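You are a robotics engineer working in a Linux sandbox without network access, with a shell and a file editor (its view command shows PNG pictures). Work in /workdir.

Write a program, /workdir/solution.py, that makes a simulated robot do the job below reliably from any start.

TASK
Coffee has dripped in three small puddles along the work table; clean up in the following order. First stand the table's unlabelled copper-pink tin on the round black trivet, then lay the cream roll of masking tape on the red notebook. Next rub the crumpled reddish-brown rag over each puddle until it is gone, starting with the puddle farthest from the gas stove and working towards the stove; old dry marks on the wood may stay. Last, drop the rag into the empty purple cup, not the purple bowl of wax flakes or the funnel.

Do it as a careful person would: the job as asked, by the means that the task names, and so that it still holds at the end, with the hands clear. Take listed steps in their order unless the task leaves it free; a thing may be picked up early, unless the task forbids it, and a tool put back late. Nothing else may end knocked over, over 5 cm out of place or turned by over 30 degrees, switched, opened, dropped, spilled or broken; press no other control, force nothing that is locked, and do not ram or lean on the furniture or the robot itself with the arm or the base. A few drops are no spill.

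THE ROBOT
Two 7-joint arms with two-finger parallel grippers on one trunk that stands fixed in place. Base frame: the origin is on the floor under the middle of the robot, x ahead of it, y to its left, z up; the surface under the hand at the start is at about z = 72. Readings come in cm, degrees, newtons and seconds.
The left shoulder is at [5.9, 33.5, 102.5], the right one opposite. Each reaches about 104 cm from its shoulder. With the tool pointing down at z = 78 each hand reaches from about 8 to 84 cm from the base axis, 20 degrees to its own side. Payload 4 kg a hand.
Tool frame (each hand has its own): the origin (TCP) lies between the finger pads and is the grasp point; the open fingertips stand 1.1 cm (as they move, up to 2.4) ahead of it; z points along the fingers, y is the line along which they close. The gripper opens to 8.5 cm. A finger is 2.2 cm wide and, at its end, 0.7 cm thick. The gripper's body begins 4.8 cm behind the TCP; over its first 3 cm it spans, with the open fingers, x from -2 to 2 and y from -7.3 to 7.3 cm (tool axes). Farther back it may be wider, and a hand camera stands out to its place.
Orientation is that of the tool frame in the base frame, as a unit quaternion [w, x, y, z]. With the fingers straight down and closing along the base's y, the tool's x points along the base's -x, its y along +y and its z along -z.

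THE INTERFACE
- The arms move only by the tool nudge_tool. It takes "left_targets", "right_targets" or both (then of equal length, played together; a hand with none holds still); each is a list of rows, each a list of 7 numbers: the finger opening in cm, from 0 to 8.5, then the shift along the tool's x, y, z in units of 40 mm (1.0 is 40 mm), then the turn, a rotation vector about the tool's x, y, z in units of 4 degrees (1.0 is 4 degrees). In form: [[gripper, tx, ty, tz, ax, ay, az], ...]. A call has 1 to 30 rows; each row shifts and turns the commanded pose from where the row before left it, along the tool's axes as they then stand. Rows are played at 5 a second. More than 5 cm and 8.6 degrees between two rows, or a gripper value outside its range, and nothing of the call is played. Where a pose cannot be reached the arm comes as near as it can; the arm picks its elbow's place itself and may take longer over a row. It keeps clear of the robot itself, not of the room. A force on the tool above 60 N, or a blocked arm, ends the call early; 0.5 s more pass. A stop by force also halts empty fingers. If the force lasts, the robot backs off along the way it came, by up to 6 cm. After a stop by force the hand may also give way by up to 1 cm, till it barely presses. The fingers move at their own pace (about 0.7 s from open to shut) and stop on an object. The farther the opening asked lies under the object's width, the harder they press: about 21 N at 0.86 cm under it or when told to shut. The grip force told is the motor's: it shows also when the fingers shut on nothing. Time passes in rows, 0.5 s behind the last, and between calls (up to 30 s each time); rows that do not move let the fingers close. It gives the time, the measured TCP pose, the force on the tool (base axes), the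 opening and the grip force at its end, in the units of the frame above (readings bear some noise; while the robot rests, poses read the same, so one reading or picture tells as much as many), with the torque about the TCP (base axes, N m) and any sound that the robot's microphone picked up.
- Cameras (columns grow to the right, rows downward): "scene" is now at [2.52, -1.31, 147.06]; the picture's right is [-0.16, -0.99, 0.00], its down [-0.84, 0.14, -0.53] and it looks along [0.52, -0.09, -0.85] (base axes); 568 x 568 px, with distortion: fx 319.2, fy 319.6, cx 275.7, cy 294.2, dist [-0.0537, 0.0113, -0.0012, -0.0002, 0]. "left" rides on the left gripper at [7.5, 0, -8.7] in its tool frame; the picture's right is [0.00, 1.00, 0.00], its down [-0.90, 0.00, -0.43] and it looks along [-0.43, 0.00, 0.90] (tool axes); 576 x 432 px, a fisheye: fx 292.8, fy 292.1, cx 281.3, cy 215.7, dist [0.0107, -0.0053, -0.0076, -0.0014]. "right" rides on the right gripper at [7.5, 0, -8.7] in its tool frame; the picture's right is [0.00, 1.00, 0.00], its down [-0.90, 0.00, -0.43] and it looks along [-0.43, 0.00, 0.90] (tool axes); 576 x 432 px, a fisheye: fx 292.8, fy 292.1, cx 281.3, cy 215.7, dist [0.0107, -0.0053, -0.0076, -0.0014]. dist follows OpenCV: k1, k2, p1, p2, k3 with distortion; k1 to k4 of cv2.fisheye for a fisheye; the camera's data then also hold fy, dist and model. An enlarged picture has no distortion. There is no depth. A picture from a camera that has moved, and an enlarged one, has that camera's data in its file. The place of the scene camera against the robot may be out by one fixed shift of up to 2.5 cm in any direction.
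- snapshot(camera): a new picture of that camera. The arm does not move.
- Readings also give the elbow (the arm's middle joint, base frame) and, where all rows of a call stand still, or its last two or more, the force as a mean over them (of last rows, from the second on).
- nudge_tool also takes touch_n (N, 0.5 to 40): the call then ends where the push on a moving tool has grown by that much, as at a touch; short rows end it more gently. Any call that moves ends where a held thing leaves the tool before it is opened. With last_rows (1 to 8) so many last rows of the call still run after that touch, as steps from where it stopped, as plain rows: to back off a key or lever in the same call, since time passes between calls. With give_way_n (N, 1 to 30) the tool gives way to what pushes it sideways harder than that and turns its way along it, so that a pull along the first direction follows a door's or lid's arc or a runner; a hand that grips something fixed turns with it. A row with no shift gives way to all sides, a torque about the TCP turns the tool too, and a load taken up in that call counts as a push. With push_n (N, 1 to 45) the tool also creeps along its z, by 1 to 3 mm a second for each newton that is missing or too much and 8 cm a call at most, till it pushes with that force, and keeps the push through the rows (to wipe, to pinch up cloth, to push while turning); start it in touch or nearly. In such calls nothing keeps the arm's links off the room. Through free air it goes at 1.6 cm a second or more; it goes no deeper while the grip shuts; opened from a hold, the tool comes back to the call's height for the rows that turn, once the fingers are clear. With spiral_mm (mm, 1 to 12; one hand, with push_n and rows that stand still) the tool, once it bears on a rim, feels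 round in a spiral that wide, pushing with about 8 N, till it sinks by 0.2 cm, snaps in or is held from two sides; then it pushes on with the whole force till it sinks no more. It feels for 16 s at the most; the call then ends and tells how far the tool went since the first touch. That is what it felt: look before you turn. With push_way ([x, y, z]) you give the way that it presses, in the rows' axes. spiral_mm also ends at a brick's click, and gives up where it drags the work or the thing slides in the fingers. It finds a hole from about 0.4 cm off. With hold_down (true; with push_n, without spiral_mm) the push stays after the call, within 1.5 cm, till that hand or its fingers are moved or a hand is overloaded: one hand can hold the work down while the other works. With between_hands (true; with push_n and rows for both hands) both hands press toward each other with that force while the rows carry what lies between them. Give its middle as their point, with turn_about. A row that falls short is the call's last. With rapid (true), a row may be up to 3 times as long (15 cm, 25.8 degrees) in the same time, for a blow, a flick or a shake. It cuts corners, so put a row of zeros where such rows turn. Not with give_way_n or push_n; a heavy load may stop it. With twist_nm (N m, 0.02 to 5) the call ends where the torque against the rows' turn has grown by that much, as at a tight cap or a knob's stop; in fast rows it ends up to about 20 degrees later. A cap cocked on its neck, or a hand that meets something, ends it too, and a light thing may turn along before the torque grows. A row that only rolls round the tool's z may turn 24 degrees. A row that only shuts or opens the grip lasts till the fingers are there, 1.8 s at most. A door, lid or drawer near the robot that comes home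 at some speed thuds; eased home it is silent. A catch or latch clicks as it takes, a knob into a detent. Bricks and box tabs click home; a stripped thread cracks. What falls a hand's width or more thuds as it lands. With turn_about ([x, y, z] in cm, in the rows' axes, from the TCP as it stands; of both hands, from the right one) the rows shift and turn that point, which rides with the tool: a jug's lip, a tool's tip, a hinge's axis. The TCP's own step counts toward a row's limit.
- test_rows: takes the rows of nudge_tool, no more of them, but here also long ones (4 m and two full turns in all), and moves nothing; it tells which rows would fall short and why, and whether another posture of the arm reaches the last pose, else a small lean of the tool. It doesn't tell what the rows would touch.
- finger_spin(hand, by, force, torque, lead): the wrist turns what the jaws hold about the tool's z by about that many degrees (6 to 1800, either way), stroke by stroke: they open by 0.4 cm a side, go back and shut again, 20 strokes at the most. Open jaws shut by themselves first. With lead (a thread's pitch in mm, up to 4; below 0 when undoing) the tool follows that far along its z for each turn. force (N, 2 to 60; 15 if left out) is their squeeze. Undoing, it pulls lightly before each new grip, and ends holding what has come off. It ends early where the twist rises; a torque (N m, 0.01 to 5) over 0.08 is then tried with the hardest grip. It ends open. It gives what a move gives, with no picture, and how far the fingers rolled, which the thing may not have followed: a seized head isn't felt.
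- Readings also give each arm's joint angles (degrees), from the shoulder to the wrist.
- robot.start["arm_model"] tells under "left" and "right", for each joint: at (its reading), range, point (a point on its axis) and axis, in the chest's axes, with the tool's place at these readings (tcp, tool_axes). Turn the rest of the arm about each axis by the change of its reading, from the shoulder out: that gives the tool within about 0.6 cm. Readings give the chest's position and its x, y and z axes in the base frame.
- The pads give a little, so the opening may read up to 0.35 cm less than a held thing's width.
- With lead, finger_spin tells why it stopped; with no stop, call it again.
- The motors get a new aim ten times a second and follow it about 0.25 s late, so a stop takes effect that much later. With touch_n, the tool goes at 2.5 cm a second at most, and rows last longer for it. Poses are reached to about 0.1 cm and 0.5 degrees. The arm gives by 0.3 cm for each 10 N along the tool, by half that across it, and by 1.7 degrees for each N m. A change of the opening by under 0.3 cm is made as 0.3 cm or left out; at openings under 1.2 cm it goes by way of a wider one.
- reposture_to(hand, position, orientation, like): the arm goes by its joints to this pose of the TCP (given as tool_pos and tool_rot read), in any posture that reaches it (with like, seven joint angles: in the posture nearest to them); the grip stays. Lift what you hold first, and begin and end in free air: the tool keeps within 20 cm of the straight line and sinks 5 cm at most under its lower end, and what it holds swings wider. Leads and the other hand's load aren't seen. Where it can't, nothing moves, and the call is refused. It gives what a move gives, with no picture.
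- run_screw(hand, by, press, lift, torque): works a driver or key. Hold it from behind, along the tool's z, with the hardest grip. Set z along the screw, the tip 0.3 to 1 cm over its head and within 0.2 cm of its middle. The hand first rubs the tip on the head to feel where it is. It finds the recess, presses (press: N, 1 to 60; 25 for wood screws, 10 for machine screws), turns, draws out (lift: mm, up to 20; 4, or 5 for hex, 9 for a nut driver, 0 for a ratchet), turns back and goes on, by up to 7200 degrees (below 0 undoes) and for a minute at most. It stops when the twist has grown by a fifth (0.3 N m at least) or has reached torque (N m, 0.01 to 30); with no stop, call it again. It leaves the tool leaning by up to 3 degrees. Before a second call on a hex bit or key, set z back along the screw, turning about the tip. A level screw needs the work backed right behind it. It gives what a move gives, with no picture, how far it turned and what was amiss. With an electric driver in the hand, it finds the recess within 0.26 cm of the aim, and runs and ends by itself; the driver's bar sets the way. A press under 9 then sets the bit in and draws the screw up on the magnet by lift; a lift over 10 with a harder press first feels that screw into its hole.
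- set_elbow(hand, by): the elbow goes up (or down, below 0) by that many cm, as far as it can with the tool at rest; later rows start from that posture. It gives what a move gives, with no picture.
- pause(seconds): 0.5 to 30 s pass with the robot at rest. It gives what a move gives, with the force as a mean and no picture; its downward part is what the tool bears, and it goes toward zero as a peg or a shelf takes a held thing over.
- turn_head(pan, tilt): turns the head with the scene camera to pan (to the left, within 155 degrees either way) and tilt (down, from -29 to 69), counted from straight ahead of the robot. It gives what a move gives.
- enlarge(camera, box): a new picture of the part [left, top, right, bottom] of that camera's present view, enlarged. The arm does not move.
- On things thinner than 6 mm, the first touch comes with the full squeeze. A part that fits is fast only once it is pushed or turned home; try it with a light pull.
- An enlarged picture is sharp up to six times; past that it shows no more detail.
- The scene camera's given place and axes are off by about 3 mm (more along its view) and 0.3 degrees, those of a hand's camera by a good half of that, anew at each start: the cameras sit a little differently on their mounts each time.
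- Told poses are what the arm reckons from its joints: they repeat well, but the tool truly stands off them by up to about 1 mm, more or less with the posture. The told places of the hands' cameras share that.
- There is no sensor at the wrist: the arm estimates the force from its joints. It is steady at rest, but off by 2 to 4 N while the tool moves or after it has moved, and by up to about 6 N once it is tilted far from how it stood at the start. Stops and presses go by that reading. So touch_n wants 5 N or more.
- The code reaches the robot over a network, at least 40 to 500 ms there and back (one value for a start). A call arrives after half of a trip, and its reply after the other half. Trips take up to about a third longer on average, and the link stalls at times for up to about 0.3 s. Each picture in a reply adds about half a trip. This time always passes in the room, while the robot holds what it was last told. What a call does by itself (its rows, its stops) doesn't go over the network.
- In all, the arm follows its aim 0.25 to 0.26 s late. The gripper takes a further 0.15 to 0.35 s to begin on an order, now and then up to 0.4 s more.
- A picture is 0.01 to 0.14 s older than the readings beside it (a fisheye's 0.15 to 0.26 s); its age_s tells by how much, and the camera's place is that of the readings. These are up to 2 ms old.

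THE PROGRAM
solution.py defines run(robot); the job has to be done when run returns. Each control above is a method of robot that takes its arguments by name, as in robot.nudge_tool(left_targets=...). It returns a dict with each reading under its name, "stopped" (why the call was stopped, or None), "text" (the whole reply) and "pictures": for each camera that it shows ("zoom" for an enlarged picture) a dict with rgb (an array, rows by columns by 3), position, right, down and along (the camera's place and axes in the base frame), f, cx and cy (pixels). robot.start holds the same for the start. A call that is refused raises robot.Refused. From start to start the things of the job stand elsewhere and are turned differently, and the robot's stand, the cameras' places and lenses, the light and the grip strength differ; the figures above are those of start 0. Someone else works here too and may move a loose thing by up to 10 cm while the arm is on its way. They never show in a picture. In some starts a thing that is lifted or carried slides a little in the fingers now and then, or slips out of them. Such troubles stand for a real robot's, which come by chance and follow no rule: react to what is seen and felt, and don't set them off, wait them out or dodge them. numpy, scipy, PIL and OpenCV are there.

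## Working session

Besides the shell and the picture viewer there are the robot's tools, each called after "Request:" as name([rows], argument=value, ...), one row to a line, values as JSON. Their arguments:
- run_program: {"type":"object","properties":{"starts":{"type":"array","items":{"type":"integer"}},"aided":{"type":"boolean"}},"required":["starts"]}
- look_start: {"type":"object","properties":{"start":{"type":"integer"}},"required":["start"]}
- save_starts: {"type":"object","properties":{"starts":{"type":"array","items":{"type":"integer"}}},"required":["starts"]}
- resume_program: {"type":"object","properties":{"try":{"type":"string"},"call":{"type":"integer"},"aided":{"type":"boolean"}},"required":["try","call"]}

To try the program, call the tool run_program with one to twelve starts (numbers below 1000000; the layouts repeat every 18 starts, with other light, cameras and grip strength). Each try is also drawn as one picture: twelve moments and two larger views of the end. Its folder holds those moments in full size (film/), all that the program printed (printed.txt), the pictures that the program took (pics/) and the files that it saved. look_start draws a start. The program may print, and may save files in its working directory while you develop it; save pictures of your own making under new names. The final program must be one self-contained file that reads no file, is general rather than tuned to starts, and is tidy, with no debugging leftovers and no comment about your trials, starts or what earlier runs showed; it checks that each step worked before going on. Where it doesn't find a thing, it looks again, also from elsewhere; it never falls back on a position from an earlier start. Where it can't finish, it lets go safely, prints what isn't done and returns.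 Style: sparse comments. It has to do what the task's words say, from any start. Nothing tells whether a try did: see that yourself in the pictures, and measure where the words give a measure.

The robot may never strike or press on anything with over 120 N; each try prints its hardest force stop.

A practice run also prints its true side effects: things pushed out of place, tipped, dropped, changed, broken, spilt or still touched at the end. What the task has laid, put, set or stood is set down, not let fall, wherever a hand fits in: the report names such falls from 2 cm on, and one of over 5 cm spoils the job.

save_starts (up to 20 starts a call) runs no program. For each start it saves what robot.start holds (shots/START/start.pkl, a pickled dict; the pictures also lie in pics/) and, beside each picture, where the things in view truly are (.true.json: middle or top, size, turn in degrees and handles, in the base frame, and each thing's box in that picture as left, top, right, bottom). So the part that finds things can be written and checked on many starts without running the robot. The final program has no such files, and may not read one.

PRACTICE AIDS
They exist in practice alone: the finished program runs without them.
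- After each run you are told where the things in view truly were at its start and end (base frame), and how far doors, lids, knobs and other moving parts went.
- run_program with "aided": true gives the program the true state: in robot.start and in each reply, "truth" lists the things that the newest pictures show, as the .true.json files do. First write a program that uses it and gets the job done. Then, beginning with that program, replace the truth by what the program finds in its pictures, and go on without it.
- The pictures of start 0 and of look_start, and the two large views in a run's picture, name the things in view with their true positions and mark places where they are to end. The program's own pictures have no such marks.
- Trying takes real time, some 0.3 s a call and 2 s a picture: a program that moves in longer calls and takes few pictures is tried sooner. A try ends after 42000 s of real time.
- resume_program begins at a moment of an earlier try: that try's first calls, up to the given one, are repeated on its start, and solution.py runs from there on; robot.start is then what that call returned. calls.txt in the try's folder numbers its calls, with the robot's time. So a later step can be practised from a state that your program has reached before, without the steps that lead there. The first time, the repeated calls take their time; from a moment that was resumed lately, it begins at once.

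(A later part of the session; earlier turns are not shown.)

View /workdir/dev/m.png

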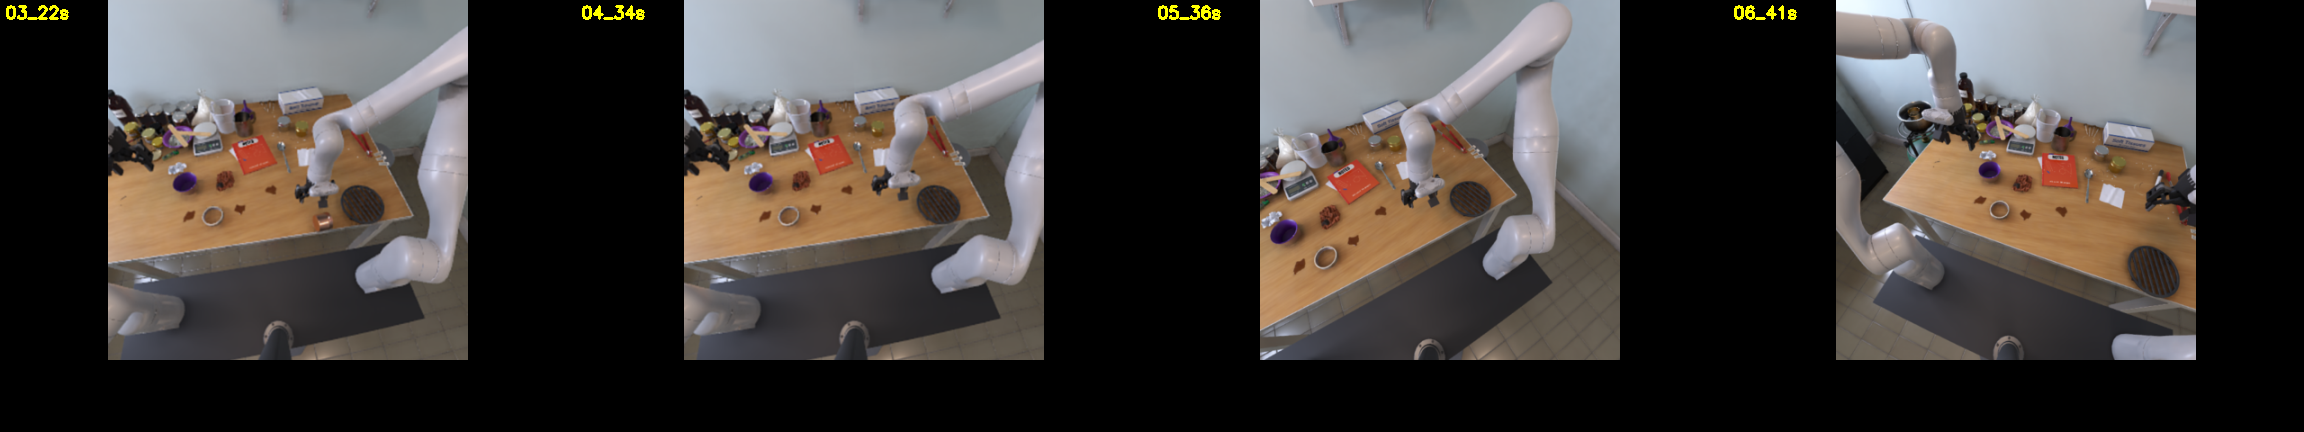

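```bash
cd /workdir && cat dev/p1_vision.py
```

```text
"""Tin on the trivet, tape on the notebook, three coffee puddles wiped, rag in the cup."""
from collections import namedtuple
from contextlib import suppress
from itertools import chain

import cv2
import numpy as np
from scipy.spatial.transform import Rotation

# Lengths are in cm, angles in degrees, places in the base frame.
TABLE = 72.0
WORK_AREA = (15.0, 95.0, -80.0, 80.0)
TIN_RADIUS, TIN_HEIGHT = 3.35, 5.5
TRIVET_RADIUS, TRIVET_HEIGHT = 9.0, 1.8
TAPE_RADIUS, TAPE_WALL, TAPE_HEIGHT = 4.05, 0.55, 1.8
BOOK_LENGTH, BOOK_WIDTH, BOOK_HEIGHT = 20.5, 16.5, 0.6
CUP_RADIUS, CUP_HEIGHT = 4.95, 5.6
RAG_RADIUS, RAG_HEIGHT = 4.5, 1.0
GAS_BOTTLE_HEIGHT = 35.0
PUDDLES = 3

OPEN, FINGERTIP, GRIPPER_HALF_SPAN = 8.5, 2.4, 7.3
HOVER, RAG_CARRY, HIGH = TABLE + 12, TABLE + 15, TABLE + 28
REST_PLACES = {"left": (44, 36), "right": (44, -40)}
REST_POSTURE = [-30, 30, -65, 88, 27, 80, 146]
TIN_GRIP, CARRY_CLEARANCE = 3.8, 2.2
TOUCH_FORCE, RUB_FORCE = 6, 6
LIKELY, SURE = 0.45, 0.6
TRIES = 10

Hit = namedtuple("Hit", "xy score size", defaults=(0.0,))
NOTHING = Hit(np.zeros(2), 0.0)


def best(hits):
    return max(hits, key=lambda hit: hit.score, default=NOTHING)


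def ramp(value, zero, one):
    return np.clip((value - zero) / (one - zero), 0.0, 1.0)


def gap(a, b):
    return float(np.linalg.norm(np.subtract(a, b)))


def heading(angle):
    return np.array([np.cos(np.radians(angle)), np.sin(np.radians(angle))])


def around(xy, reach):
    return xy[0] - reach, xy[0] + reach, xy[1] - reach, xy[1] + reach


def disc(radius):
    size = 2 * max(1, int(round(radius))) + 1
    return cv2.getStructuringElement(cv2.MORPH_ELLIPSE, (size, size))


class View:
    """A picture whose colours are log ratios to the table's wood: light, red and blue."""

    def __init__(self, picture):
        self.picture = picture
        rgb = cv2.GaussianBlur(picture["rgb"].astype(np.float32), (0, 0), 0.7)
        log = np.log((rgb / self._wood() + 0.06) / 1.06)
        light, red, blue = log[..., 1], log[..., 0] - log[..., 1], log[..., 2] - log[..., 1]
        hidden = np.zeros(light.shape, np.uint8)
        if picture.get("model") == "fisheye":
            hidden[(light < -0.3) & (red < 0.0) & (blue > 0.12) & (blue < 0.7) | (light < -2.2)] = 1
            hidden[:int(picture["cy"] + 0.06 * picture["f"])] = 0
            hidden = cv2.dilate(hidden, disc(3))
        self.layers = np.dstack([light, red, blue, hidden]).astype(np.float32)

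    def hide_held_rag(self):
        """Blanks out the cloth at the fingertips and tells how many pixels it covers."""
        light, red, blue, hidden = cv2.split(self.layers)
        cloth = np.uint8((red > 0.1) & (light < -0.3) & (light + red < -0.05) & (blue < 0.5))
        _, labels = cv2.connectedComponents(cv2.morphologyEx(cloth, cv2.MORPH_CLOSE, disc(4)))
        row, column = int(self.picture["cy"] + 0.1 * self.picture["f"]), int(self.picture["cx"])
        touching = labels[row - 25:row + 40, column - 45:column + 45]
        held = np.isin(labels, touching[touching > 0])
        self.layers[..., 3] = np.maximum(hidden, cv2.dilate(np.uint8(held), disc(6)))
        return int(held.sum())

    def _wood(self):
        x, y = np.mgrid[20:80:0.7, -60:60:0.7]
        u, v, inside = self.project(np.dstack([x, y, np.full_like(x, TABLE)]))
        rgb = cv2.remap(self.picture["rgb"], u, v, cv2.INTER_NEAREST)
        hue, saturation, value = cv2.split(cv2.cvtColor(rgb, cv2.COLOR_RGB2HSV))
        wood = inside & (hue >= 9) & (hue <= 24) & (saturation > 70) & (value > 60)
        if wood.sum() < 20:
            return np.maximum(self.picture["rgb"].mean(axis=(0, 1)), 1.0)
        return np.median(rgb[wood], axis=0)

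    def project(self, points):
        p = self.picture
        offset = np.asarray(points, float) - p["position"]
        x, y, z = offset @ p["right"], offset @ p["down"], offset @ p["along"]
        k = p.get("dist")
        if p.get("model") == "fisheye":
            r = np.hypot(x, y) + 1e-9
            t = np.arctan2(r, z)
            scale = t * np.polyval([k[3], k[2], k[1], k[0], 1], t * t) / r
            x, y, inside = x * scale, y * scale, t < 1.0
        else:
            x, y = x / np.maximum(z, 1e-3), y / np.maximum(z, 1e-3)
            r2 = x * x + y * y
            inside = (z > 0) & (r2 < 3)
            if k is not None:
                scale = np.polyval([k[4], k[1], k[0], 1], np.minimum(r2, 3))
                x, y = (x * scale + 2 * k[2] * x * y + k[3] * (r2 + 2 * x * x),
                        y * scale + 2 * k[3] * x * y + k[2] * (r2 + 2 * y * y))
        u, v = p["cx"] + p["f"] * x, p["cy"] + p.get("fy", p["f"]) * y
        height, width = p["rgb"].shape[:2]
        inside = inside & (u >= 0) & (u <= width - 1) & (v >= 0) & (v <= height - 1)
        return np.float32(u), np.float32(v), inside


class Plan:
    """A view resampled on a level plane, as if seen from straight above."""

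    def __init__(self, view, z, area, cell):
        self.cell = cell
        self.x, self.y = np.mgrid[area[0]:area[1]:cell, area[2]:area[3]:cell]
        u, v, inside = view.project(np.dstack([self.x, self.y, np.full_like(self.x, z)]))
        self.light, self.red, self.blue, hidden = cv2.split(cv2.remap(view.layers, u, v, cv2.INTER_LINEAR))
        self.seen = inside & (hidden < 0.1)

    def offsets(self, reach):
        n = int(np.ceil(reach / self.cell))
        return np.mgrid[-n:n + 1, -n:n + 1] * self.cell

    def ring(self, inner, outer):
        r = np.hypot(*self.offsets(outer))
        return (r >= inner) & (r < outer)

    def mean(self, values, zone, known):
        """The mean of the known values over a sliding zone, and the share that is known."""
        zone = np.float32(zone) / zone.sum()
        share, total = (cv2.filter2D(np.float32(v), -1, zone, borderType=cv2.BORDER_CONSTANT)
                        for v in (known, values * known))
        return total / np.maximum(share, 1e-3), share

    def contrast(self, likeness, inner, outer, unknown=False):
        known = self.seen & ~np.asarray(unknown)
        (on, on_share), (off, off_share) = (self.mean(likeness, z, known) for z in (inner, outer))
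        return (on - off) * ramp(np.minimum(on_share, off_share), 0.15, 0.4)

    def peak(self, score):
        at = np.unravel_index(np.argmax(score), score.shape)
        top = (score >= score[at] - 0.02) & (np.hypot(self.x - self.x[at], self.y - self.y[at]) < 3)
        return Hit(np.array([self.x[top].mean(), self.y[top].mean()]), float(score[at]))

    def blobs(self, mask, least):
        count, labels, stats, _ = cv2.connectedComponentsWithStats(np.uint8(mask))
        return [labels == i for i in range(1, count) if stats[i, cv2.CC_STAT_AREA] * self.cell ** 2 >= least]

    def middle(self, blob):
        return np.array([self.x[blob].mean(), self.y[blob].mean()])

    def area(self, blob):
        return float(blob.sum()) * self.cell ** 2

    def grown(self, mask, by):
        return (cv2.dilate if by > 0 else cv2.erode)(np.uint8(mask), disc(abs(by) / self.cell)) > 0

    def brown(self):
        return ((self.red > 0.14) & (self.light < -0.35) & (self.light + self.red < -0.12)
                & (self.blue < 0.5) & self.seen)


def find_tin(view, area, base=TABLE):
    plan = Plan(view, base + TIN_HEIGHT, area, 0.2)
    pink = ramp(plan.red, -0.22, -0.13) * ramp(plan.red, 0.25, 0.12) * ramp(plan.light, -0.65, -0.4)
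    glare = 0.7 * ramp(plan.light, 0.3, 0.45)
    lid = ramp(plan.blue, 0.08, 0.2) * np.maximum(pink, glare)
    return plan.peak(plan.contrast(lid, plan.ring(0, TIN_RADIUS), plan.ring(TIN_RADIUS, TIN_RADIUS + 1.2)))


def find_trivet(view, area, base=TABLE):
    plan = Plan(view, base + TRIVET_HEIGHT, area, 0.3)
    iron = ramp(plan.red, 0.02, -0.08) * ramp(plan.blue, 0.1, 0.22) * ramp(plan.light, -0.2, -0.45)
    rim = plan.contrast(iron, plan.ring(TRIVET_RADIUS - 1, TRIVET_RADIUS),
                        plan.ring(TRIVET_RADIUS + 0.3, TRIVET_RADIUS + 2))
    bars, _ = plan.mean(iron, plan.ring(0, TRIVET_RADIUS - 1), plan.seen)
    return plan.peak(rim * ramp(bars, 0.1, 0.25))


def find_tape(view, area, base=TABLE):
    plan = Plan(view, base + TAPE_HEIGHT, area, 0.15)
    cream = ramp(plan.light, -0.25, 0.1) * ramp(plan.blue, 0.1, 0.25) * ramp(plan.red, 0.1, -0.05)
    wall = plan.ring(TAPE_RADIUS - TAPE_WALL, TAPE_RADIUS)
    outside = plan.contrast(cream, wall, plan.ring(TAPE_RADIUS + 0.2, TAPE_RADIUS + 1.2))
    inside = plan.contrast(cream, wall, plan.ring(0, TAPE_RADIUS - TAPE_WALL - 0.2))
    return plan.peak(np.sqrt(np.maximum(outside, 0) * np.maximum(inside, 0)))


def find_notebook(view, area, base=TABLE):
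    plan = Plan(view, base + BOOK_HEIGHT, area, 0.5)
    cover = ramp(plan.red, 0.3, 0.45) * ramp(plan.light + plan.red, -0.45, -0.2) * ramp(plan.blue, 0.7, 0.5)
    printed = (plan.light > 0) & (plan.blue > 0.3)
    x, y = plan.offsets(np.hypot(BOOK_LENGTH, BOOK_WIDTH) / 2 + 3)
    hits = []
    for turn in range(0, 180, 6):
        c, s = heading(turn)
        beyond = np.maximum(abs(c * x + s * y) - BOOK_LENGTH / 2, abs(c * y - s * x) - BOOK_WIDTH / 2)
        score = plan.contrast(cover, beyond < 0, (beyond >= 0) & (beyond < 2), printed)
        hits.append(plan.peak(score))
    return best(hits)


def find_cup(view, area, base=TABLE):
    plan = Plan(view, base + CUP_HEIGHT, area, 0.2)
    purple = ramp(plan.blue, 0.55, 0.8) * ramp(plan.red, -0.3, -0.15)
    rim = plan.ring(CUP_RADIUS, CUP_RADIUS + 1.2)
    rag = plan.brown()
    whole = plan.contrast(purple, plan.ring(0, CUP_RADIUS), rim, rag)
    return plan.peak((whole + plan.contrast(purple, plan.ring(CUP_RADIUS - 1.2, CUP_RADIUS), rim, rag)) / 2)


def find_rag(view, area, base=TABLE):
    plan = Plan(view, base + RAG_HEIGHT, area, 0.2)
    mask = plan.grown(plan.grown(plan.brown(), -0.3), 0.3)
    hits = []
    for blob in plan.blobs(plan.grown(plan.grown(mask, 0.5), -0.5), 8):
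        points = np.float32(np.column_stack([plan.x[blob], plan.y[blob]]))
        _, sides, _ = cv2.minAreaRect(points)
        core = plan.grown(blob, -0.5) & mask
        if not core.any():
            continue
        size = plan.area(blob)
        creases = np.subtract(*np.percentile(plan.light[core], [80, 20]))
        score = (ramp(size, 8, 22) * ramp(size, 130, 90) * ramp(min(sides), 2, 3.5) * ramp(max(sides), 18, 14)
                 * ramp(size / (sides[0] * sides[1] + 1e-6), 0.3, 0.6) * ramp(creases, 0.06, 0.2)
                 * ramp(np.median(plan.red[core]), 0.12, 0.24) * ramp(np.median(plan.red[core]), 0.7, 0.55)
                 * ramp(np.median(plan.blue[core]), -0.25, -0.08))
        hits.append(Hit(plan.middle(blob), float(score), size))
    return best(hits)


def lies_in_cup(view, xy):
    plan = Plan(view, TABLE + CUP_HEIGHT, around(xy, 12), 0.2)
    radius = np.hypot(plan.x - xy[0], plan.y - xy[1])
    cloth = [blob for blob in plan.blobs(plan.grown(plan.grown(plan.brown(), -0.2), 0.2), 1)
             if (blob & (radius < CUP_RADIUS - 0.7)).any()]
    inside = sum(plan.area(blob & (radius < CUP_RADIUS)) for blob in cloth)
    over_rim = sum(plan.area(blob & (radius > CUP_RADIUS)) for blob in cloth)
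    return inside > 3 and over_rim < 0.15 * inside


def find_puddles(view, area):
    plan = Plan(view, TABLE, area, 0.15)
    coffee = plan.brown() & (plan.blue < 0.1)
    wood = (abs(plan.red + 0.05) < 0.2) & (plan.light > -0.45) & (abs(plan.blue - 0.05) < 0.3)
    hits = []
    for blob in plan.blobs(plan.grown(plan.grown(coffee, 0.5), -0.5), 2.5):
        border = plan.grown(blob, 1.8) & ~plan.grown(blob, 0.6)
        points = np.float32(np.column_stack([plan.x[blob], plan.y[blob]]))
        middle, radius = cv2.minEnclosingCircle(points)
        score = ((wood & plan.seen)[border].mean() * ramp(radius, 5.5, 4.0)
                 * ramp(plan.area(blob) / (np.pi * radius ** 2), 0.1, 0.25)
                 * ramp(np.median(plan.red[blob & coffee]), 0.18, 0.28)
                 * ramp(np.median(plan.blue[blob & coffee]), 0.05, -0.05))
        if score > 0.6:
            hits.append(Hit(np.array(middle), float(score), radius))
    return hits


def find_drops(view, xy, reach):
    """What is left of a puddle, or None where its place is not in plain view."""
    plan = Plan(view, TABLE, around(xy, reach + 3), 0.1)
    zone = np.hypot(plan.x - xy[0], plan.y - xy[1]) < reach
    if plan.seen[zone].mean() < 0.9:
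        return None
    shade = np.where(plan.seen, plan.light, np.median(plan.light[plan.seen]))
    wood = cv2.medianBlur(np.uint8(np.clip(128 + 100 * shade, 0, 255)), 41) / 100.0 - 1.28
    wet = ((shade < wood - 0.18) | plan.brown()) & (plan.blue < 0.1) & (plan.red > 0.02) & plan.seen
    return [Hit(plan.middle(blob), 1.0, plan.area(blob)) for blob in plan.blobs(wet & zone, 0.05)]


def find_stove(view):
    """The stove is known by its teal gas bottle."""
    plan = Plan(view, GAS_BOTTLE_HEIGHT, (-20, 180, -180, 180), 1.0)
    teal = plan.seen & (plan.red < -0.5) & (plan.blue < 0.62) & (plan.red + plan.blue < -0.12)
    return best(Hit(plan.middle(blob & teal), float(ramp(plan.area(blob & teal), 20, 120)))
                for blob in plan.blobs(plan.grown(teal, 5), 0))


FINDERS = {"tin": find_tin, "trivet": find_trivet, "tape": find_tape,
           "notebook": find_notebook, "rag": find_rag, "cup": find_cup}
```

```bash
cd /workdir && cat dev/p2_job.py
```

```text
class Mishap(Exception):
    """An attempt went wrong and may be made again."""


class Stuck(Exception):
    """The job cannot be carried on."""


def pointing_down(yaw, lean):
    return Rotation.from_euler("ZY", [yaw, 180 - lean], degrees=True)


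def distance_to_segment(point, a, b):
    along = np.clip(np.dot(point - a, b - a) / max(np.dot(b - a, b - a), 1e-9), 0, 1)
    return gap(point, a + along * (b - a))


def route(start, goal, radius, avoid):
    """A way with one bend that passes clear of the (place, radius, weight) things."""
    def cost(bend):
        legs = (start, bend), (bend, goal)
        return sum(gap(*leg) for leg in legs) + sum(
            weight * max(0.0, size + radius - min(distance_to_segment(xy, *leg) for leg in legs))
            for xy, size, weight in avoid)
    xs, ys = np.linspace(np.minimum(start, goal) - 3, np.maximum(start, goal) + 3, 9).T
    bends = [(start + goal) / 2] + [np.array([x, y]) for x in xs for y in ys]
    return [min(bends, key=cost), goal]


class Arm:
    """One arm. Its fingers point down and, unless a lean is set, lean as far as reach asks."""

    def __init__(self, robot, side, readings):
        self.robot, self.side, self.readings = robot, side, readings
        self.opening, self.yaw, self.lean = OPEN, 0, None
        self.shut, self.held_width = False, None
        model = robot.start["arm_model"][side]
        shoulder, elbow, wrist = (np.array(model["point"][joint]) for joint in (1, 3, 5))
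        upper, fore = gap(shoulder, elbow), gap(elbow, wrist)
        self.shoulder = readings["chest position"] + shoulder @ np.array(readings["chest axes"])
        self.hand_length = gap(wrist, model["tcp"])
        self.reach = gap(upper * heading(0), -fore * heading(model["range"][3][1])), upper + fore

    @property
    def position(self):
        return np.array(self.readings[self.side + "_tool_pos"], float)

    @property
    def xy(self):
        return self.position[:2]

    @property
    def z(self):
        return self.position[2]

    @property
    def width(self):
        return self.readings[self.side + "_gripper_width"]

    @property
    def holding(self):
        return self.held_width is not None

    def look(self):
        return View(self.robot.snapshot(camera=self.side)["pictures"][self.side])

    def lean_for(self, points, margin):
        """The smallest lean that leaves the wrist this margin of reach at all the points."""
        def room(lean):
            wrists = np.array(points) - pointing_down(self.yaw, lean).apply([0, 0, self.hand_length])
            spans = np.linalg.norm(wrists - self.shoulder, axis=1)
            return min(margin, spans.min() - self.reach[0], self.reach[1] - spans.max())
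        return max(sorted(range(-20, 27, 2), key=abs), key=room)

    def _play(self, rows, **options):
        for first in range(0, len(rows), 30):
            reply = self.robot.nudge_tool(**{self.side + "_targets": rows[first:first + 30]}, **options)
            self.readings.update(reply)
            stopped = reply["stopped"] or ""
            if self.holding and ("left the tool" in stopped or self.width < self.held_width - 0.45):
                self.held_width = None
                raise Mishap("it slipped out of the fingers")
            if stopped:
                return False
        return True

    def follow(self, points, step=4.0, **options):
        """Goes through the points, turning to self.yaw on the way; False if it was stopped."""
        w, x, y, z = self.readings[self.side + "_tool_rot"]
        place, frame, rows = self.position, Rotation.from_quat([x, y, z, w]), []
        for point in np.array(points, float):
            lean = self.lean_for([point], 2.5) if self.lean is None else self.lean
            turn = (frame.inv() * pointing_down(self.yaw, lean)).as_rotvec(degrees=True)
            count = int(max(1, np.ceil(gap(point, place) / step), np.ceil(np.linalg.norm(turn) / 8)))
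            for _ in range(count):
                shift = frame.inv().apply(point - place) / count
                rows.append([float(v) for v in (self.opening, *shift / 4, *turn / count / 4)])
                frame = frame * Rotation.from_rotvec(turn / count, degrees=True)
            place = point
        return self._play(rows, **options)

    def go(self, xy, z, step=4.0):
        goal = [*xy, z]
        if self.follow([goal], step) and gap(self.position, goal) > 0.4:
            self.follow([goal], step)

    def travel(self, xy, z, yaw=0):
        """Rises first and sinks last."""
        if min(z, HOVER + 4) > self.z + 1:
            self.follow([[*self.xy, min(z, HOVER + 4)]])
        self.yaw = yaw
        if self.z > z + 1 and gap(xy, self.xy) > 6:
            self.follow([[*xy, min(self.z, z + 5)]])
        self.go(xy, z)

    def carry(self, way, z, step):
        if abs(self.z - z) > 0.5:
            self.go(self.xy, z, step)
        self.follow([[*xy, z] for xy in way], step)
        if gap(self.xy, way[-1]) > 3.0:
            raise Mishap("the arm fell short")

    def feel_down(self, xy, lowest, expected):
        """Sinks till it touches; a touch above the expected height has to be felt twice."""
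        for _ in range(5):
            before = self.z
            untouched = self.follow([[*xy, lowest]], 0.4, touch_n=TOUCH_FORCE)
            if untouched or self.z < expected or self.z > before - 0.2:
                break
        return self.z

    def set_jaws(self, opening):
        self.opening, self.held_width = opening, None
        self._play([[opening, 0, 0, 0, 0, 0, 0]] * 2)

    def grip(self, opening, least, most):
        self.set_jaws(opening)
        self.shut = True
        if not least <= self.width <= most:
            raise Mishap("the grip missed it")
        self.held_width = self.width

    def let_go(self):
        if self.shut:
            self.set_jaws(min(self.width + 3.2, OPEN))
        if self.z < HOVER - 0.5:
            self.go(self.xy, HOVER, 2.5)
        self.shut, self.opening, self.lean = False, OPEN, None

    def rest(self):
        """Sets down what it still holds and parks, with all its joints far from their ends."""
        if self.holding:
            with suppress(Mishap):
                self.feel_down(self.xy, TABLE + 1.2, TABLE + FINGERTIP + 0.5)
        self.let_go()
        place = REST_PLACES[self.side]
        if self.z < HIGH - 3:
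            self.travel(place, HIGH)
        for height in (HIGH + 8, HIGH):
            with suppress(self.robot.Refused):
                self.readings.update(self.robot.reposture_to(
                    hand=self.side, position=[*place, HIGH], orientation=[0, 0, 1, 0], like=REST_POSTURE))
                break
            self.travel(place, height)
        self.yaw = 0


class Job:
    def __init__(self, robot):
        self.robot = robot
        readings = dict(robot.start)
        self.left, self.right = Arm(robot, "left", readings), Arm(robot, "right", readings)
        self.first_views = [View(picture) for picture in robot.start["pictures"].values()]
        self.places, self.puddles = {}, []

    # Finding things

    def survey(self):
        for name, find in FINDERS.items():
            hit = best(find(view, WORK_AREA) for view in self.first_views)
            if hit.score > SURE:
                self.places[name] = hit.xy

    def head_view(self, pan, tilt=55):
        self.robot.turn_head(pan=pan, tilt=tilt)
        return View(self.robot.snapshot(camera="scene")["pictures"]["scene"])

    def near(self, name, xy, distance):
        return name in self.places and gap(self.places[name], xy) < distance

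    def base_of(self, name, xy):
        """The height of what a thing at this place rests on."""
        if name in ("tin", "rag") and self.near("trivet", xy, TRIVET_RADIUS - 1):
            return TABLE + TRIVET_HEIGHT
        if name in ("tape", "rag") and self.near("notebook", xy, BOOK_LENGTH / 2):
            return TABLE + BOOK_HEIGHT
        return TABLE

    def see(self, name, view, least=LIKELY):
        """Looks for a thing near its last place and notes where it is."""
        if name not in self.places:
            return False
        area = around(self.places[name], 24 if name in ("trivet", "notebook") else 19)
        base = self.base_of(name, self.places[name])
        hit = FINDERS[name](view, area, base)
        if self.base_of(name, hit.xy) != base:
            hit = FINDERS[name](view, area, self.base_of(name, hit.xy))
        if hit.score > least:
            self.places[name] = hit.xy
        return hit.score > least

    def other_views(self, arm, xy):
        yield self.head_view(0 if xy is None else float(np.degrees(np.arctan2(xy[1], xy[0]))))
        if xy is not None:
            arm.travel(xy, HOVER + 10)
            yield arm.look()
        side = 1 if arm is self.left else -1
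        for x, y in ((40, 30), (40, 0), (58, 0), (58, 35), (35, 55)):
            arm.travel((x, side * y), HIGH)
            yield arm.look()
            yield self.head_view(-20 * side if y else 20 * side)

    def search(self, arm, name):
        for number, view in enumerate(self.other_views(arm, self.places.get(name))):
            if self.see(name, view):
                return
            if number > 0 or name not in self.places:
                hit = FINDERS[name](view, WORK_AREA)
                if hit.score > SURE:
                    self.places[name] = hit.xy
                    return
        raise Stuck(f"the {name} was not found")

    def locate(self, arm, name, approach):
        """Approaches a thing till it is seen where it was thought to be; gives that view."""
        for _ in range(6):
            if name not in self.places:
                self.search(arm, name)
            thought = self.places[name]
            approach(thought)
            view = arm.look()
            if not self.see(name, view):
                self.search(arm, name)
            elif self.near(name, thought, 2.0):
                return view
        raise Stuck(f"the {name} could not be pinned down")

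    def hover(self, arm, name, z=HOVER):
        return self.locate(arm, name, lambda xy: arm.travel(xy, z))

    # Handling things

    def clear_yaw(self, xy, margin=0.0):
        """A yaw at which the gripper's wide side stays off the cup and the tin."""
        def room(yaw):
            half = GRIPPER_HALF_SPAN * heading(yaw + 90)
            return min([3.5] + [distance_to_segment(self.places[name], xy - half, xy + half) - radius - margin
                                for name, radius in (("cup", CUP_RADIUS), ("tin", TIN_RADIUS))
                                if name in self.places])
        return max((0, 20, -20, 45, 70, 90, 120), key=room)

    def put_on(self, arm, name, support, offset, resting):
        """Carries the held thing, which is offset from the tool, low to its support."""
        def bring(xy):
            avoid = [(self.places[other], size, weight) for other, size, weight in
                     (("cup", CUP_RADIUS + 3, 50), ("rag", RAG_RADIUS, 4), ("tape", TAPE_RADIUS, 4))
                     if other in self.places and other != name]
            way = route(arm.xy + offset, xy, TAPE_RADIUS, avoid)
            arm.carry([point - offset for point in way], resting + CARRY_CLEARANCE, 2.0)
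        self.locate(arm, support, bring)
        arm.go(self.places[support] - offset, arm.z, 1.5)
        arm.feel_down(self.places[support] - offset, resting - 1.0, resting + 0.3)
        self.places[name] = arm.xy + offset
        arm.let_go()

    def repeat(self, arm, name, done, attempt):
        for _ in range(TRIES):
            try:
                if done():
                    return
                attempt()
            except Mishap as reason:
                print(f"Going for the {name} again, as {reason}.")
                self.places[name] = arm.xy
                arm.rest()
        if not done():
            raise Stuck(f"too many attempts with the {name} went wrong")

    # The tin and the tape

    def rests_on(self, name, support, view):
        xy = self.places[name]
        least = LIKELY if self.near(support, xy, 8) else SURE
        return self.see(support, view, least) and self.near(support, xy, 3.8)

    def tin_stands(self):
        return self.rests_on("tin", "trivet", self.hover(self.right, "tin", HOVER + 2))

    def move_tin(self):
        arm, xy = self.right, self.places["tin"]
        base = self.base_of("tin", xy)
        height = base + TIN_GRIP
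        arm.lean = arm.lean_for([[*place, TABLE + 6] for place in (xy, self.places.get("trivet", xy))], 6)
        arm.go(xy, base + TIN_HEIGHT + 2.5, 2.5)
        if arm.feel_down(xy, height, height + 0.4) > height + 0.9:
            raise Mishap("a finger came down on it")
        arm.grip(2 * TIN_RADIUS - 1.1, 2 * TIN_RADIUS - 0.4, 2 * TIN_RADIUS + 0.4)
        self.put_on(arm, "tin", "trivet", np.zeros(2), arm.z - base + TABLE + TRIVET_HEIGHT)

    def stand_tin(self):
        self.repeat(self.right, "tin", self.tin_stands, self.move_tin)
        self.right.rest()

    def tape_lies(self):
        view = self.hover(self.left, "tape")
        self.see("cup", view, SURE)
        return self.rests_on("tape", "notebook", view)

    def move_tape(self):
        arm, middle = self.left, self.places["tape"]
        base = self.base_of("tape", middle)
        yaw = self.clear_yaw(middle, TAPE_RADIUS)
        offset = -(TAPE_RADIUS - TAPE_WALL / 2) * heading(yaw + 90)
        wall, goal = middle - offset, self.places.get("notebook", middle) - offset
        arm.opening, arm.yaw = 3.5, yaw
        arm.lean = arm.lean_for([[*wall, TABLE + 10], [*goal, TABLE + 10]], 6)
        arm.travel(wall, base + 9, yaw)
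        arm.go(wall, base + TAPE_HEIGHT + FINGERTIP + 0.7, 2.0)
        if arm.feel_down(wall, base + 1.2, base + FINGERTIP + 0.4) > base + FINGERTIP + 0.9:
            raise Mishap("a finger came down on it")
        arm.go(wall, arm.z + 0.4)
        arm.grip(0, 0.3, 1.2)
        self.put_on(arm, "tape", "notebook", offset, arm.z - base + TABLE + BOOK_HEIGHT)

    def lay_tape(self):
        self.repeat(self.left, "tape", self.tape_lies, self.move_tape)

    # The puddles

    def stove_views(self):
        yield from self.first_views
        for arm, side in (self.left, 1), (self.right, -1):
            arm.rest()
            yield self.head_view(30 * side, 45)
            arm.travel((50, 55 * side), HIGH + 5, 20 * side)
            yield self.head_view(40 * side, 45)
            yield arm.look()
            arm.rest()

    def stove_place(self):
        hit = NOTHING
        for view in self.stove_views():
            hit = best([hit, find_stove(view)])
            if hit.score > SURE:
                break
        if hit.score < 0.15:
            raise Stuck("the stove was not found")
        return hit.xy

    def note_puddles(self, view):
        lookalikes = ("trivet", TRIVET_RADIUS + 1), ("cup", CUP_RADIUS + 1), ("rag", 3)
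        for hit in find_puddles(view, WORK_AREA):
            if (not any(self.near(name, hit.xy, size) for name, size in lookalikes)
                    and all(gap(hit.xy, other.xy) > 5 for other in self.puddles)):
                self.puddles.append(hit)

    def order_puddles(self):
        arm, stove = self.left, self.stove_place()
        arm.travel((44, 8), HIGH)
        view = arm.look()
        for name in ("rag", "cup"):
            self.see(name, view, SURE)
        for view in chain([view], self.other_views(arm, None)):
            self.note_puddles(view)
            if len(self.puddles) >= PUDDLES:
                break
        likeliest = sorted(self.puddles, key=lambda hit: -hit.score)[:PUDDLES]
        self.puddles = sorted(likeliest, key=lambda hit: -gap(hit.xy, stove))

    def take_rag(self):
        arm = self.left
        if arm.holding:
            return
        self.see("cup", self.hover(arm, "rag"), SURE)
        xy, arm.opening = self.places["rag"], 5.0
        base = self.base_of("rag", xy)
        if self.near("cup", xy, CUP_RADIUS + 2):
            cup = self.places["cup"]
            off = max(gap(xy, cup), 0.01)
            xy = cup + (xy - cup) / off * (CUP_RADIUS + 2 if off > CUP_RADIUS else min(off, 0.8))
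            arm.opening = 5.0 if off > CUP_RADIUS else 4.0
        arm.travel(xy, HOVER - 2, self.clear_yaw(xy))
        if not self.near("cup", xy, CUP_RADIUS + 4):
            arm.go(xy, base + 5.0, 2.0)
        if arm.feel_down(xy, base + 1.2, base + FINGERTIP + 0.4) > base + FINGERTIP + 2.5:
            raise Mishap("the fingers met something on the way down")
        arm.go(xy, arm.z + 0.7)
        arm.grip(0, -1.0, 2.5)
        arm.go(xy, RAG_CARRY, 2.0)

    def rag_view(self):
        view = self.left.look()
        if view.hide_held_rag() < 800:
            self.left.held_width = None
            raise Mishap("it is not in the fingers")
        return view

    def carry_rag(self, xy, z=RAG_CARRY):
        later = [(hit.xy, hit.size, 5) for hit in self.puddles[1:]]
        self.left.carry(route(self.left.xy, xy, RAG_RADIUS, later), z, 3.0)

    def drops_left(self, puddle):
        for ahead, z in ((6.5, RAG_CARRY), (9, RAG_CARRY + 5), (4, RAG_CARRY + 9)):
            self.carry_rag(puddle.xy + ahead * heading(self.left.yaw), z)
            view = self.rag_view()
            self.see("cup", view, SURE)
            drops = find_drops(view, puddle.xy, puddle.size + 2.0)
            if drops is not None:
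                return drops
        raise Mishap("the puddle's place could not be seen")

    def rub(self, xy, radius):
        arm = self.left
        arm.go(xy, TABLE + FINGERTIP + 2.0, 2.5)
        z = arm.feel_down(xy, TABLE + 1.2, TABLE + FINGERTIP + 0.8)
        if z < TABLE + FINGERTIP + 1.5:
            turns = np.linspace(0, 720, 27)[1:]
            radii = radius * np.minimum(1, np.minimum(turns, 750 - turns) / 110)
            arm.follow([[*(xy + r * heading(turn)), z] for r, turn in zip(radii, turns)], 1.5, push_n=RUB_FORCE)
        arm.go(arm.xy, RAG_CARRY, 2.5)

    def wipe(self, puddle):
        """Rubs at least twice, and on till no drop is seen."""
        xy, radius = puddle.xy, float(np.clip(puddle.size - 0.7, 1.5, 3.0))
        for passes in range(1, 5):
            self.left.yaw = self.clear_yaw(xy, radius)
            self.carry_rag(xy)
            if passes == 1:
                self.rag_view()
            self.rub(xy, radius)
            drops = self.drops_left(puddle)
            if not drops and passes > 1:
                return
            xy = max(drops, key=lambda hit: hit.size).xy if drops else puddle.xy
        self.carry_rag(puddle.xy)
        raise Mishap("this hold on it left drops behind")

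    def wipe_the_rest(self):
        self.take_rag()
        while self.puddles:
            self.wipe(self.puddles[0])
            self.puddles.pop(0)

    def wipe_puddles(self):
        self.order_puddles()
        found = len(self.puddles)
        self.repeat(self.left, "rag", lambda: not self.puddles, self.wipe_the_rest)
        if found < PUDDLES:
            raise Stuck(f"only {found} of the puddles were found")

    # The cup

    def rag_in_cup(self):
        arm = self.left
        return not arm.holding and lies_in_cup(self.hover(arm, "cup", HOVER + 6), self.places["cup"])

    def drop_rag(self):
        arm = self.left
        self.take_rag()
        self.locate(arm, "cup", lambda xy: self.carry_rag(xy, RAG_CARRY + 4))
        self.rag_view()
        xy = self.places["cup"]
        arm.go(xy, arm.z, 1.5)
        arm.go(xy, TABLE + CUP_HEIGHT + FINGERTIP + 2.0, 1.5)
        arm.feel_down(xy, TABLE + FINGERTIP + 2.0, TABLE + FINGERTIP + 2.5)
        self.places["rag"] = xy
        arm.let_go()

    def stow_rag(self):
        self.repeat(self.left, "rag", self.rag_in_cup, self.drop_rag)

    # The end

    def stand_back(self):
        for arm in (self.left, self.right):
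            arm.rest()

    def look_over(self):
        """Goes back to the tin or the tape if it is no longer seen in its place."""
        self.stand_back()
        view = self.head_view(-15)
        for name, support, step in ("tin", "trivet", self.stand_tin), ("tape", "notebook", self.lay_tape):
            if not (self.see(name, view) and self.rests_on(name, support, view)):
                step()


def run(robot):
    job = Job(robot)
    steps = [("tin on the trivet", job.stand_tin), ("tape on the notebook", job.lay_tape),
             ("puddles wiped", job.wipe_puddles), ("rag in the cup", job.stow_rag),
             ("last check", job.look_over)]
    try:
        job.survey()
        job.stand_back()
        while steps:
            steps[0][1]()
            print("Done:", steps.pop(0)[0])
    except (Stuck, robot.Refused) as reason:
        print(f"Stopped, as {reason}. Not done:", ", ".join(name for name, _ in steps))
    with suppress(robot.Refused):
        job.stand_back()
```

```bash
cd /workdir && cat dev/mkinj.py; cat dev/build.sh; cat dev/p3_debug.py; ls runs
```

```text
# writes dev/t_inj.py: practice-only faults, chosen by the start's hand position
import pickle,sys
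def make(scen):
    key={tuple(pickle.load(open(f'/workdir/shots/{i}/start.pkl','rb'))['left_tool_pos']):v for i,v in scen.items()}
    open('/workdir/dev/t_inj.py','w').write('''

_SCEN = %r
_run2 = run
def run(robot):
    sc = dict(_SCEN[tuple(robot.start["left_tool_pos"])])
    drops = {k: list(v) for k, v in sc.get("drop", {}).items()}   # name -> [(carry number, cm before the goal)]
    count = {}
    real_carry, real_locate, real_views = Arm.carry, Job.locate, Job.stove_views
    state = {"cup": False}
    def carry(arm, way, z, step):
        name = "tin" if arm.held_width > 5 else "tape" if arm.held_width > 0.45 and z < 82 else "cup" if state["cup"] else "rag"
        count[name] = count.get(name, 0) + 1
        todo = drops.get(name)
        if not todo or todo[0][0] != count[name]:
            return real_carry(arm, way, z, step)
        d = todo.pop(0)[1]
        if abs(arm.z - z) > 0.5: arm.go(arm.xy, z, step)
        pts = [arm.xy] + list(way)
        dense = np.vstack([np.linspace(a, b, 200) for a, b in zip(pts, pts[1:])])
        at = lambda d: dense[np.argmin(abs(np.linalg.norm(dense - way[-1], axis=1) - d))]
        keep, w = arm.opening, arm.width
        arm.held_width = None
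        if name == "cup":
            arm.follow([[*at(d), z]], step); arm.set_jaws(3.0)
        else:
            rows = []
            play = arm._play; arm._play = lambda r, **o: rows.extend(r) or True
            arm.follow([[*at(d + 5), z], [*at(max(d - 1, 0)), z]], step); del arm._play
            for r in rows[-3:]: r[0] = min(w + 1.5, 8.5)
            play(rows)
        arm.set_jaws(keep)
        print("INJECTED drop of", name, "at", arm.position)
        raise Mishap("it slipped out of the fingers")
    Arm.carry = carry
    off = dict(sc.get("off", {}))
    def locate(job, arm, name, approach):
        state["cup"] = name == "cup"
        if name in off:
            o = off.pop(name)
            if o is None: job.places.pop(name, None)
            else: job.places[name] = job.places[name] + np.array(o, float)
        try: return real_locate(job, arm, name, approach)
        finally: state["cup"] = False
    Job.locate = locate
    if sc.get("stove"):
        def views(job):
            job.first_views = []; return real_views(job)
        Job.stove_views = views
    _run2(robot)
''' % key)
cd /workdir
if [ "$1" = final ]; then cat dev/p1_vision.py dev/p2_job.py > solution.py; else cat dev/p1_vision.py dev/p2_job.py dev/p3_debug.py $1 > solution.py; fi
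python3 -c "import solution"


# ---- development logger (not part of the final program) ----
import json as _json
_run = run
_NAMES = {"tin": "empty tin", "trivet": "trivet", "tape": "masking tape roll", "notebook": "notebook", "rag": "rag", "cup": "plastic cup"}
class _Spy:
    def __init__(s, r):
        s._r, s.start, s.Refused, s.n = r, r.start, r.Refused, 0
        s.loud = 0; s.truth = r.start.get("truth"); s.last = r.start; s.log = open("log.jsonl", "w"); s.det = open("detail.txt", "w")
    def __getattr__(s, name):
        f = getattr(s._r, name)
        def call(**kw):
            rep = f(**kw); s.n += 1
            if rep.get("truth"): s.truth = rep["truth"]
            if "time" in rep: s.last = rep
            if rep.get("pictures"):
                s.log.write(_json.dumps(dict(n=s.n, cam=list(rep["pictures"]), truth=rep.get("truth"), read={k: v for k, v in s.last.items() if k.endswith(("_pos", "_rot", "_width")) or k == "time"})) + "\n"); s.log.flush()
            if name in ("nudge_tool", "reposture_to"):
                h = kw.get("hand") or ("left" if "left_targets" in kw else "right")
                o = "REST" if "hand" in kw else {k: v for k, v in kw.items() if "targets" not in k}
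                st = (rep["stopped"] or "")
                st = "touch" if "as much as was asked" in st else st[:110]
                extra = [l for l in rep["text"].split("\n") if not l.startswith(("time", "left_", "right_", "chest", "head", "stopped", "left joints", "right joints"))]
                line = f"#{s.n} t={rep['time']:.1f} {h[0]} {rep[h+'_tool_pos']} F{rep[h+'_wrist_force']} w={rep[h+'_gripper_width']} g={rep[h+'_grasp_force']} q={[int(v) for v in rep[h+'_joint angles']]} {o or ''} {st} {extra or ''}"
                s.say(line, bool(extra) or st not in ("", "touch"))
            return rep
        return call
    def say(s, line, loud=False):
        s.det.write(line + "\n"); s.det.flush()
        if loud and s.loud < 5: s.loud += 1; print(line[:260])
def run(robot):
    spy = _Spy(robot)
    def wrap(name, f):
        def g(view, area, base=TABLE):
            h = f(view, area, base); e = ""
            c = [t.get("centre", t.get("top")) for t in spy.truth or [] if t["name"] == _NAMES[name]]
            if c:
                t = min(c, key=lambda p: gap(p[:2], h.xy)); e = f"true {t} err {gap(t[:2], h.xy):.2f}"
            spy.say(f"   #{spy.n} see {name} {np.round(h.xy, 1)} score {h.score:.2f} {e}")
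            return h
        return g
    for k in FINDERS: FINDERS[k] = wrap(k, FINDERS[k])
    def trace(obj, name, fmt):
        f = obj[name] if isinstance(obj, dict) else getattr(obj, name)
        def g(*a, **k):
            r = f(*a, **k); spy.say(f"   #{spy.n} {name} {fmt(r)}"); return r
        if isinstance(obj, dict): obj[name] = g
        else: setattr(obj, name, g)
    hits = lambda r: None if r is None else [(np.round(h.xy, 1).tolist(), round(h.score, 2), round(h.size, 2)) for h in (r if isinstance(r, list) else [r])]
    for n in ("find_puddles", "find_drops", "find_stove"): trace(globals(), n, hits)
    trace(View, "hide_held_rag", str); trace(globals(), "lies_in_cup", str)
    _run(spy)
002_start10
003_start0
004_start0
005_start0
006_start0
009_start10
010_start11
010_start13
010_start14
010_start5
011_start18
011_start19
011_start20
011_start21
011_start22
011_start24
011_start25
011_start26
011_start27
011_start30
011_start33
011_start34
012_start19
012_start2
012_start25
013_start25
014_start0
014_start100
014_start101
014_start102
014_start103
014_start104
014_start19
014_start25
015_start0
016_start0
016_start11
016_start14
016_start2
016_start5
016_start9
```

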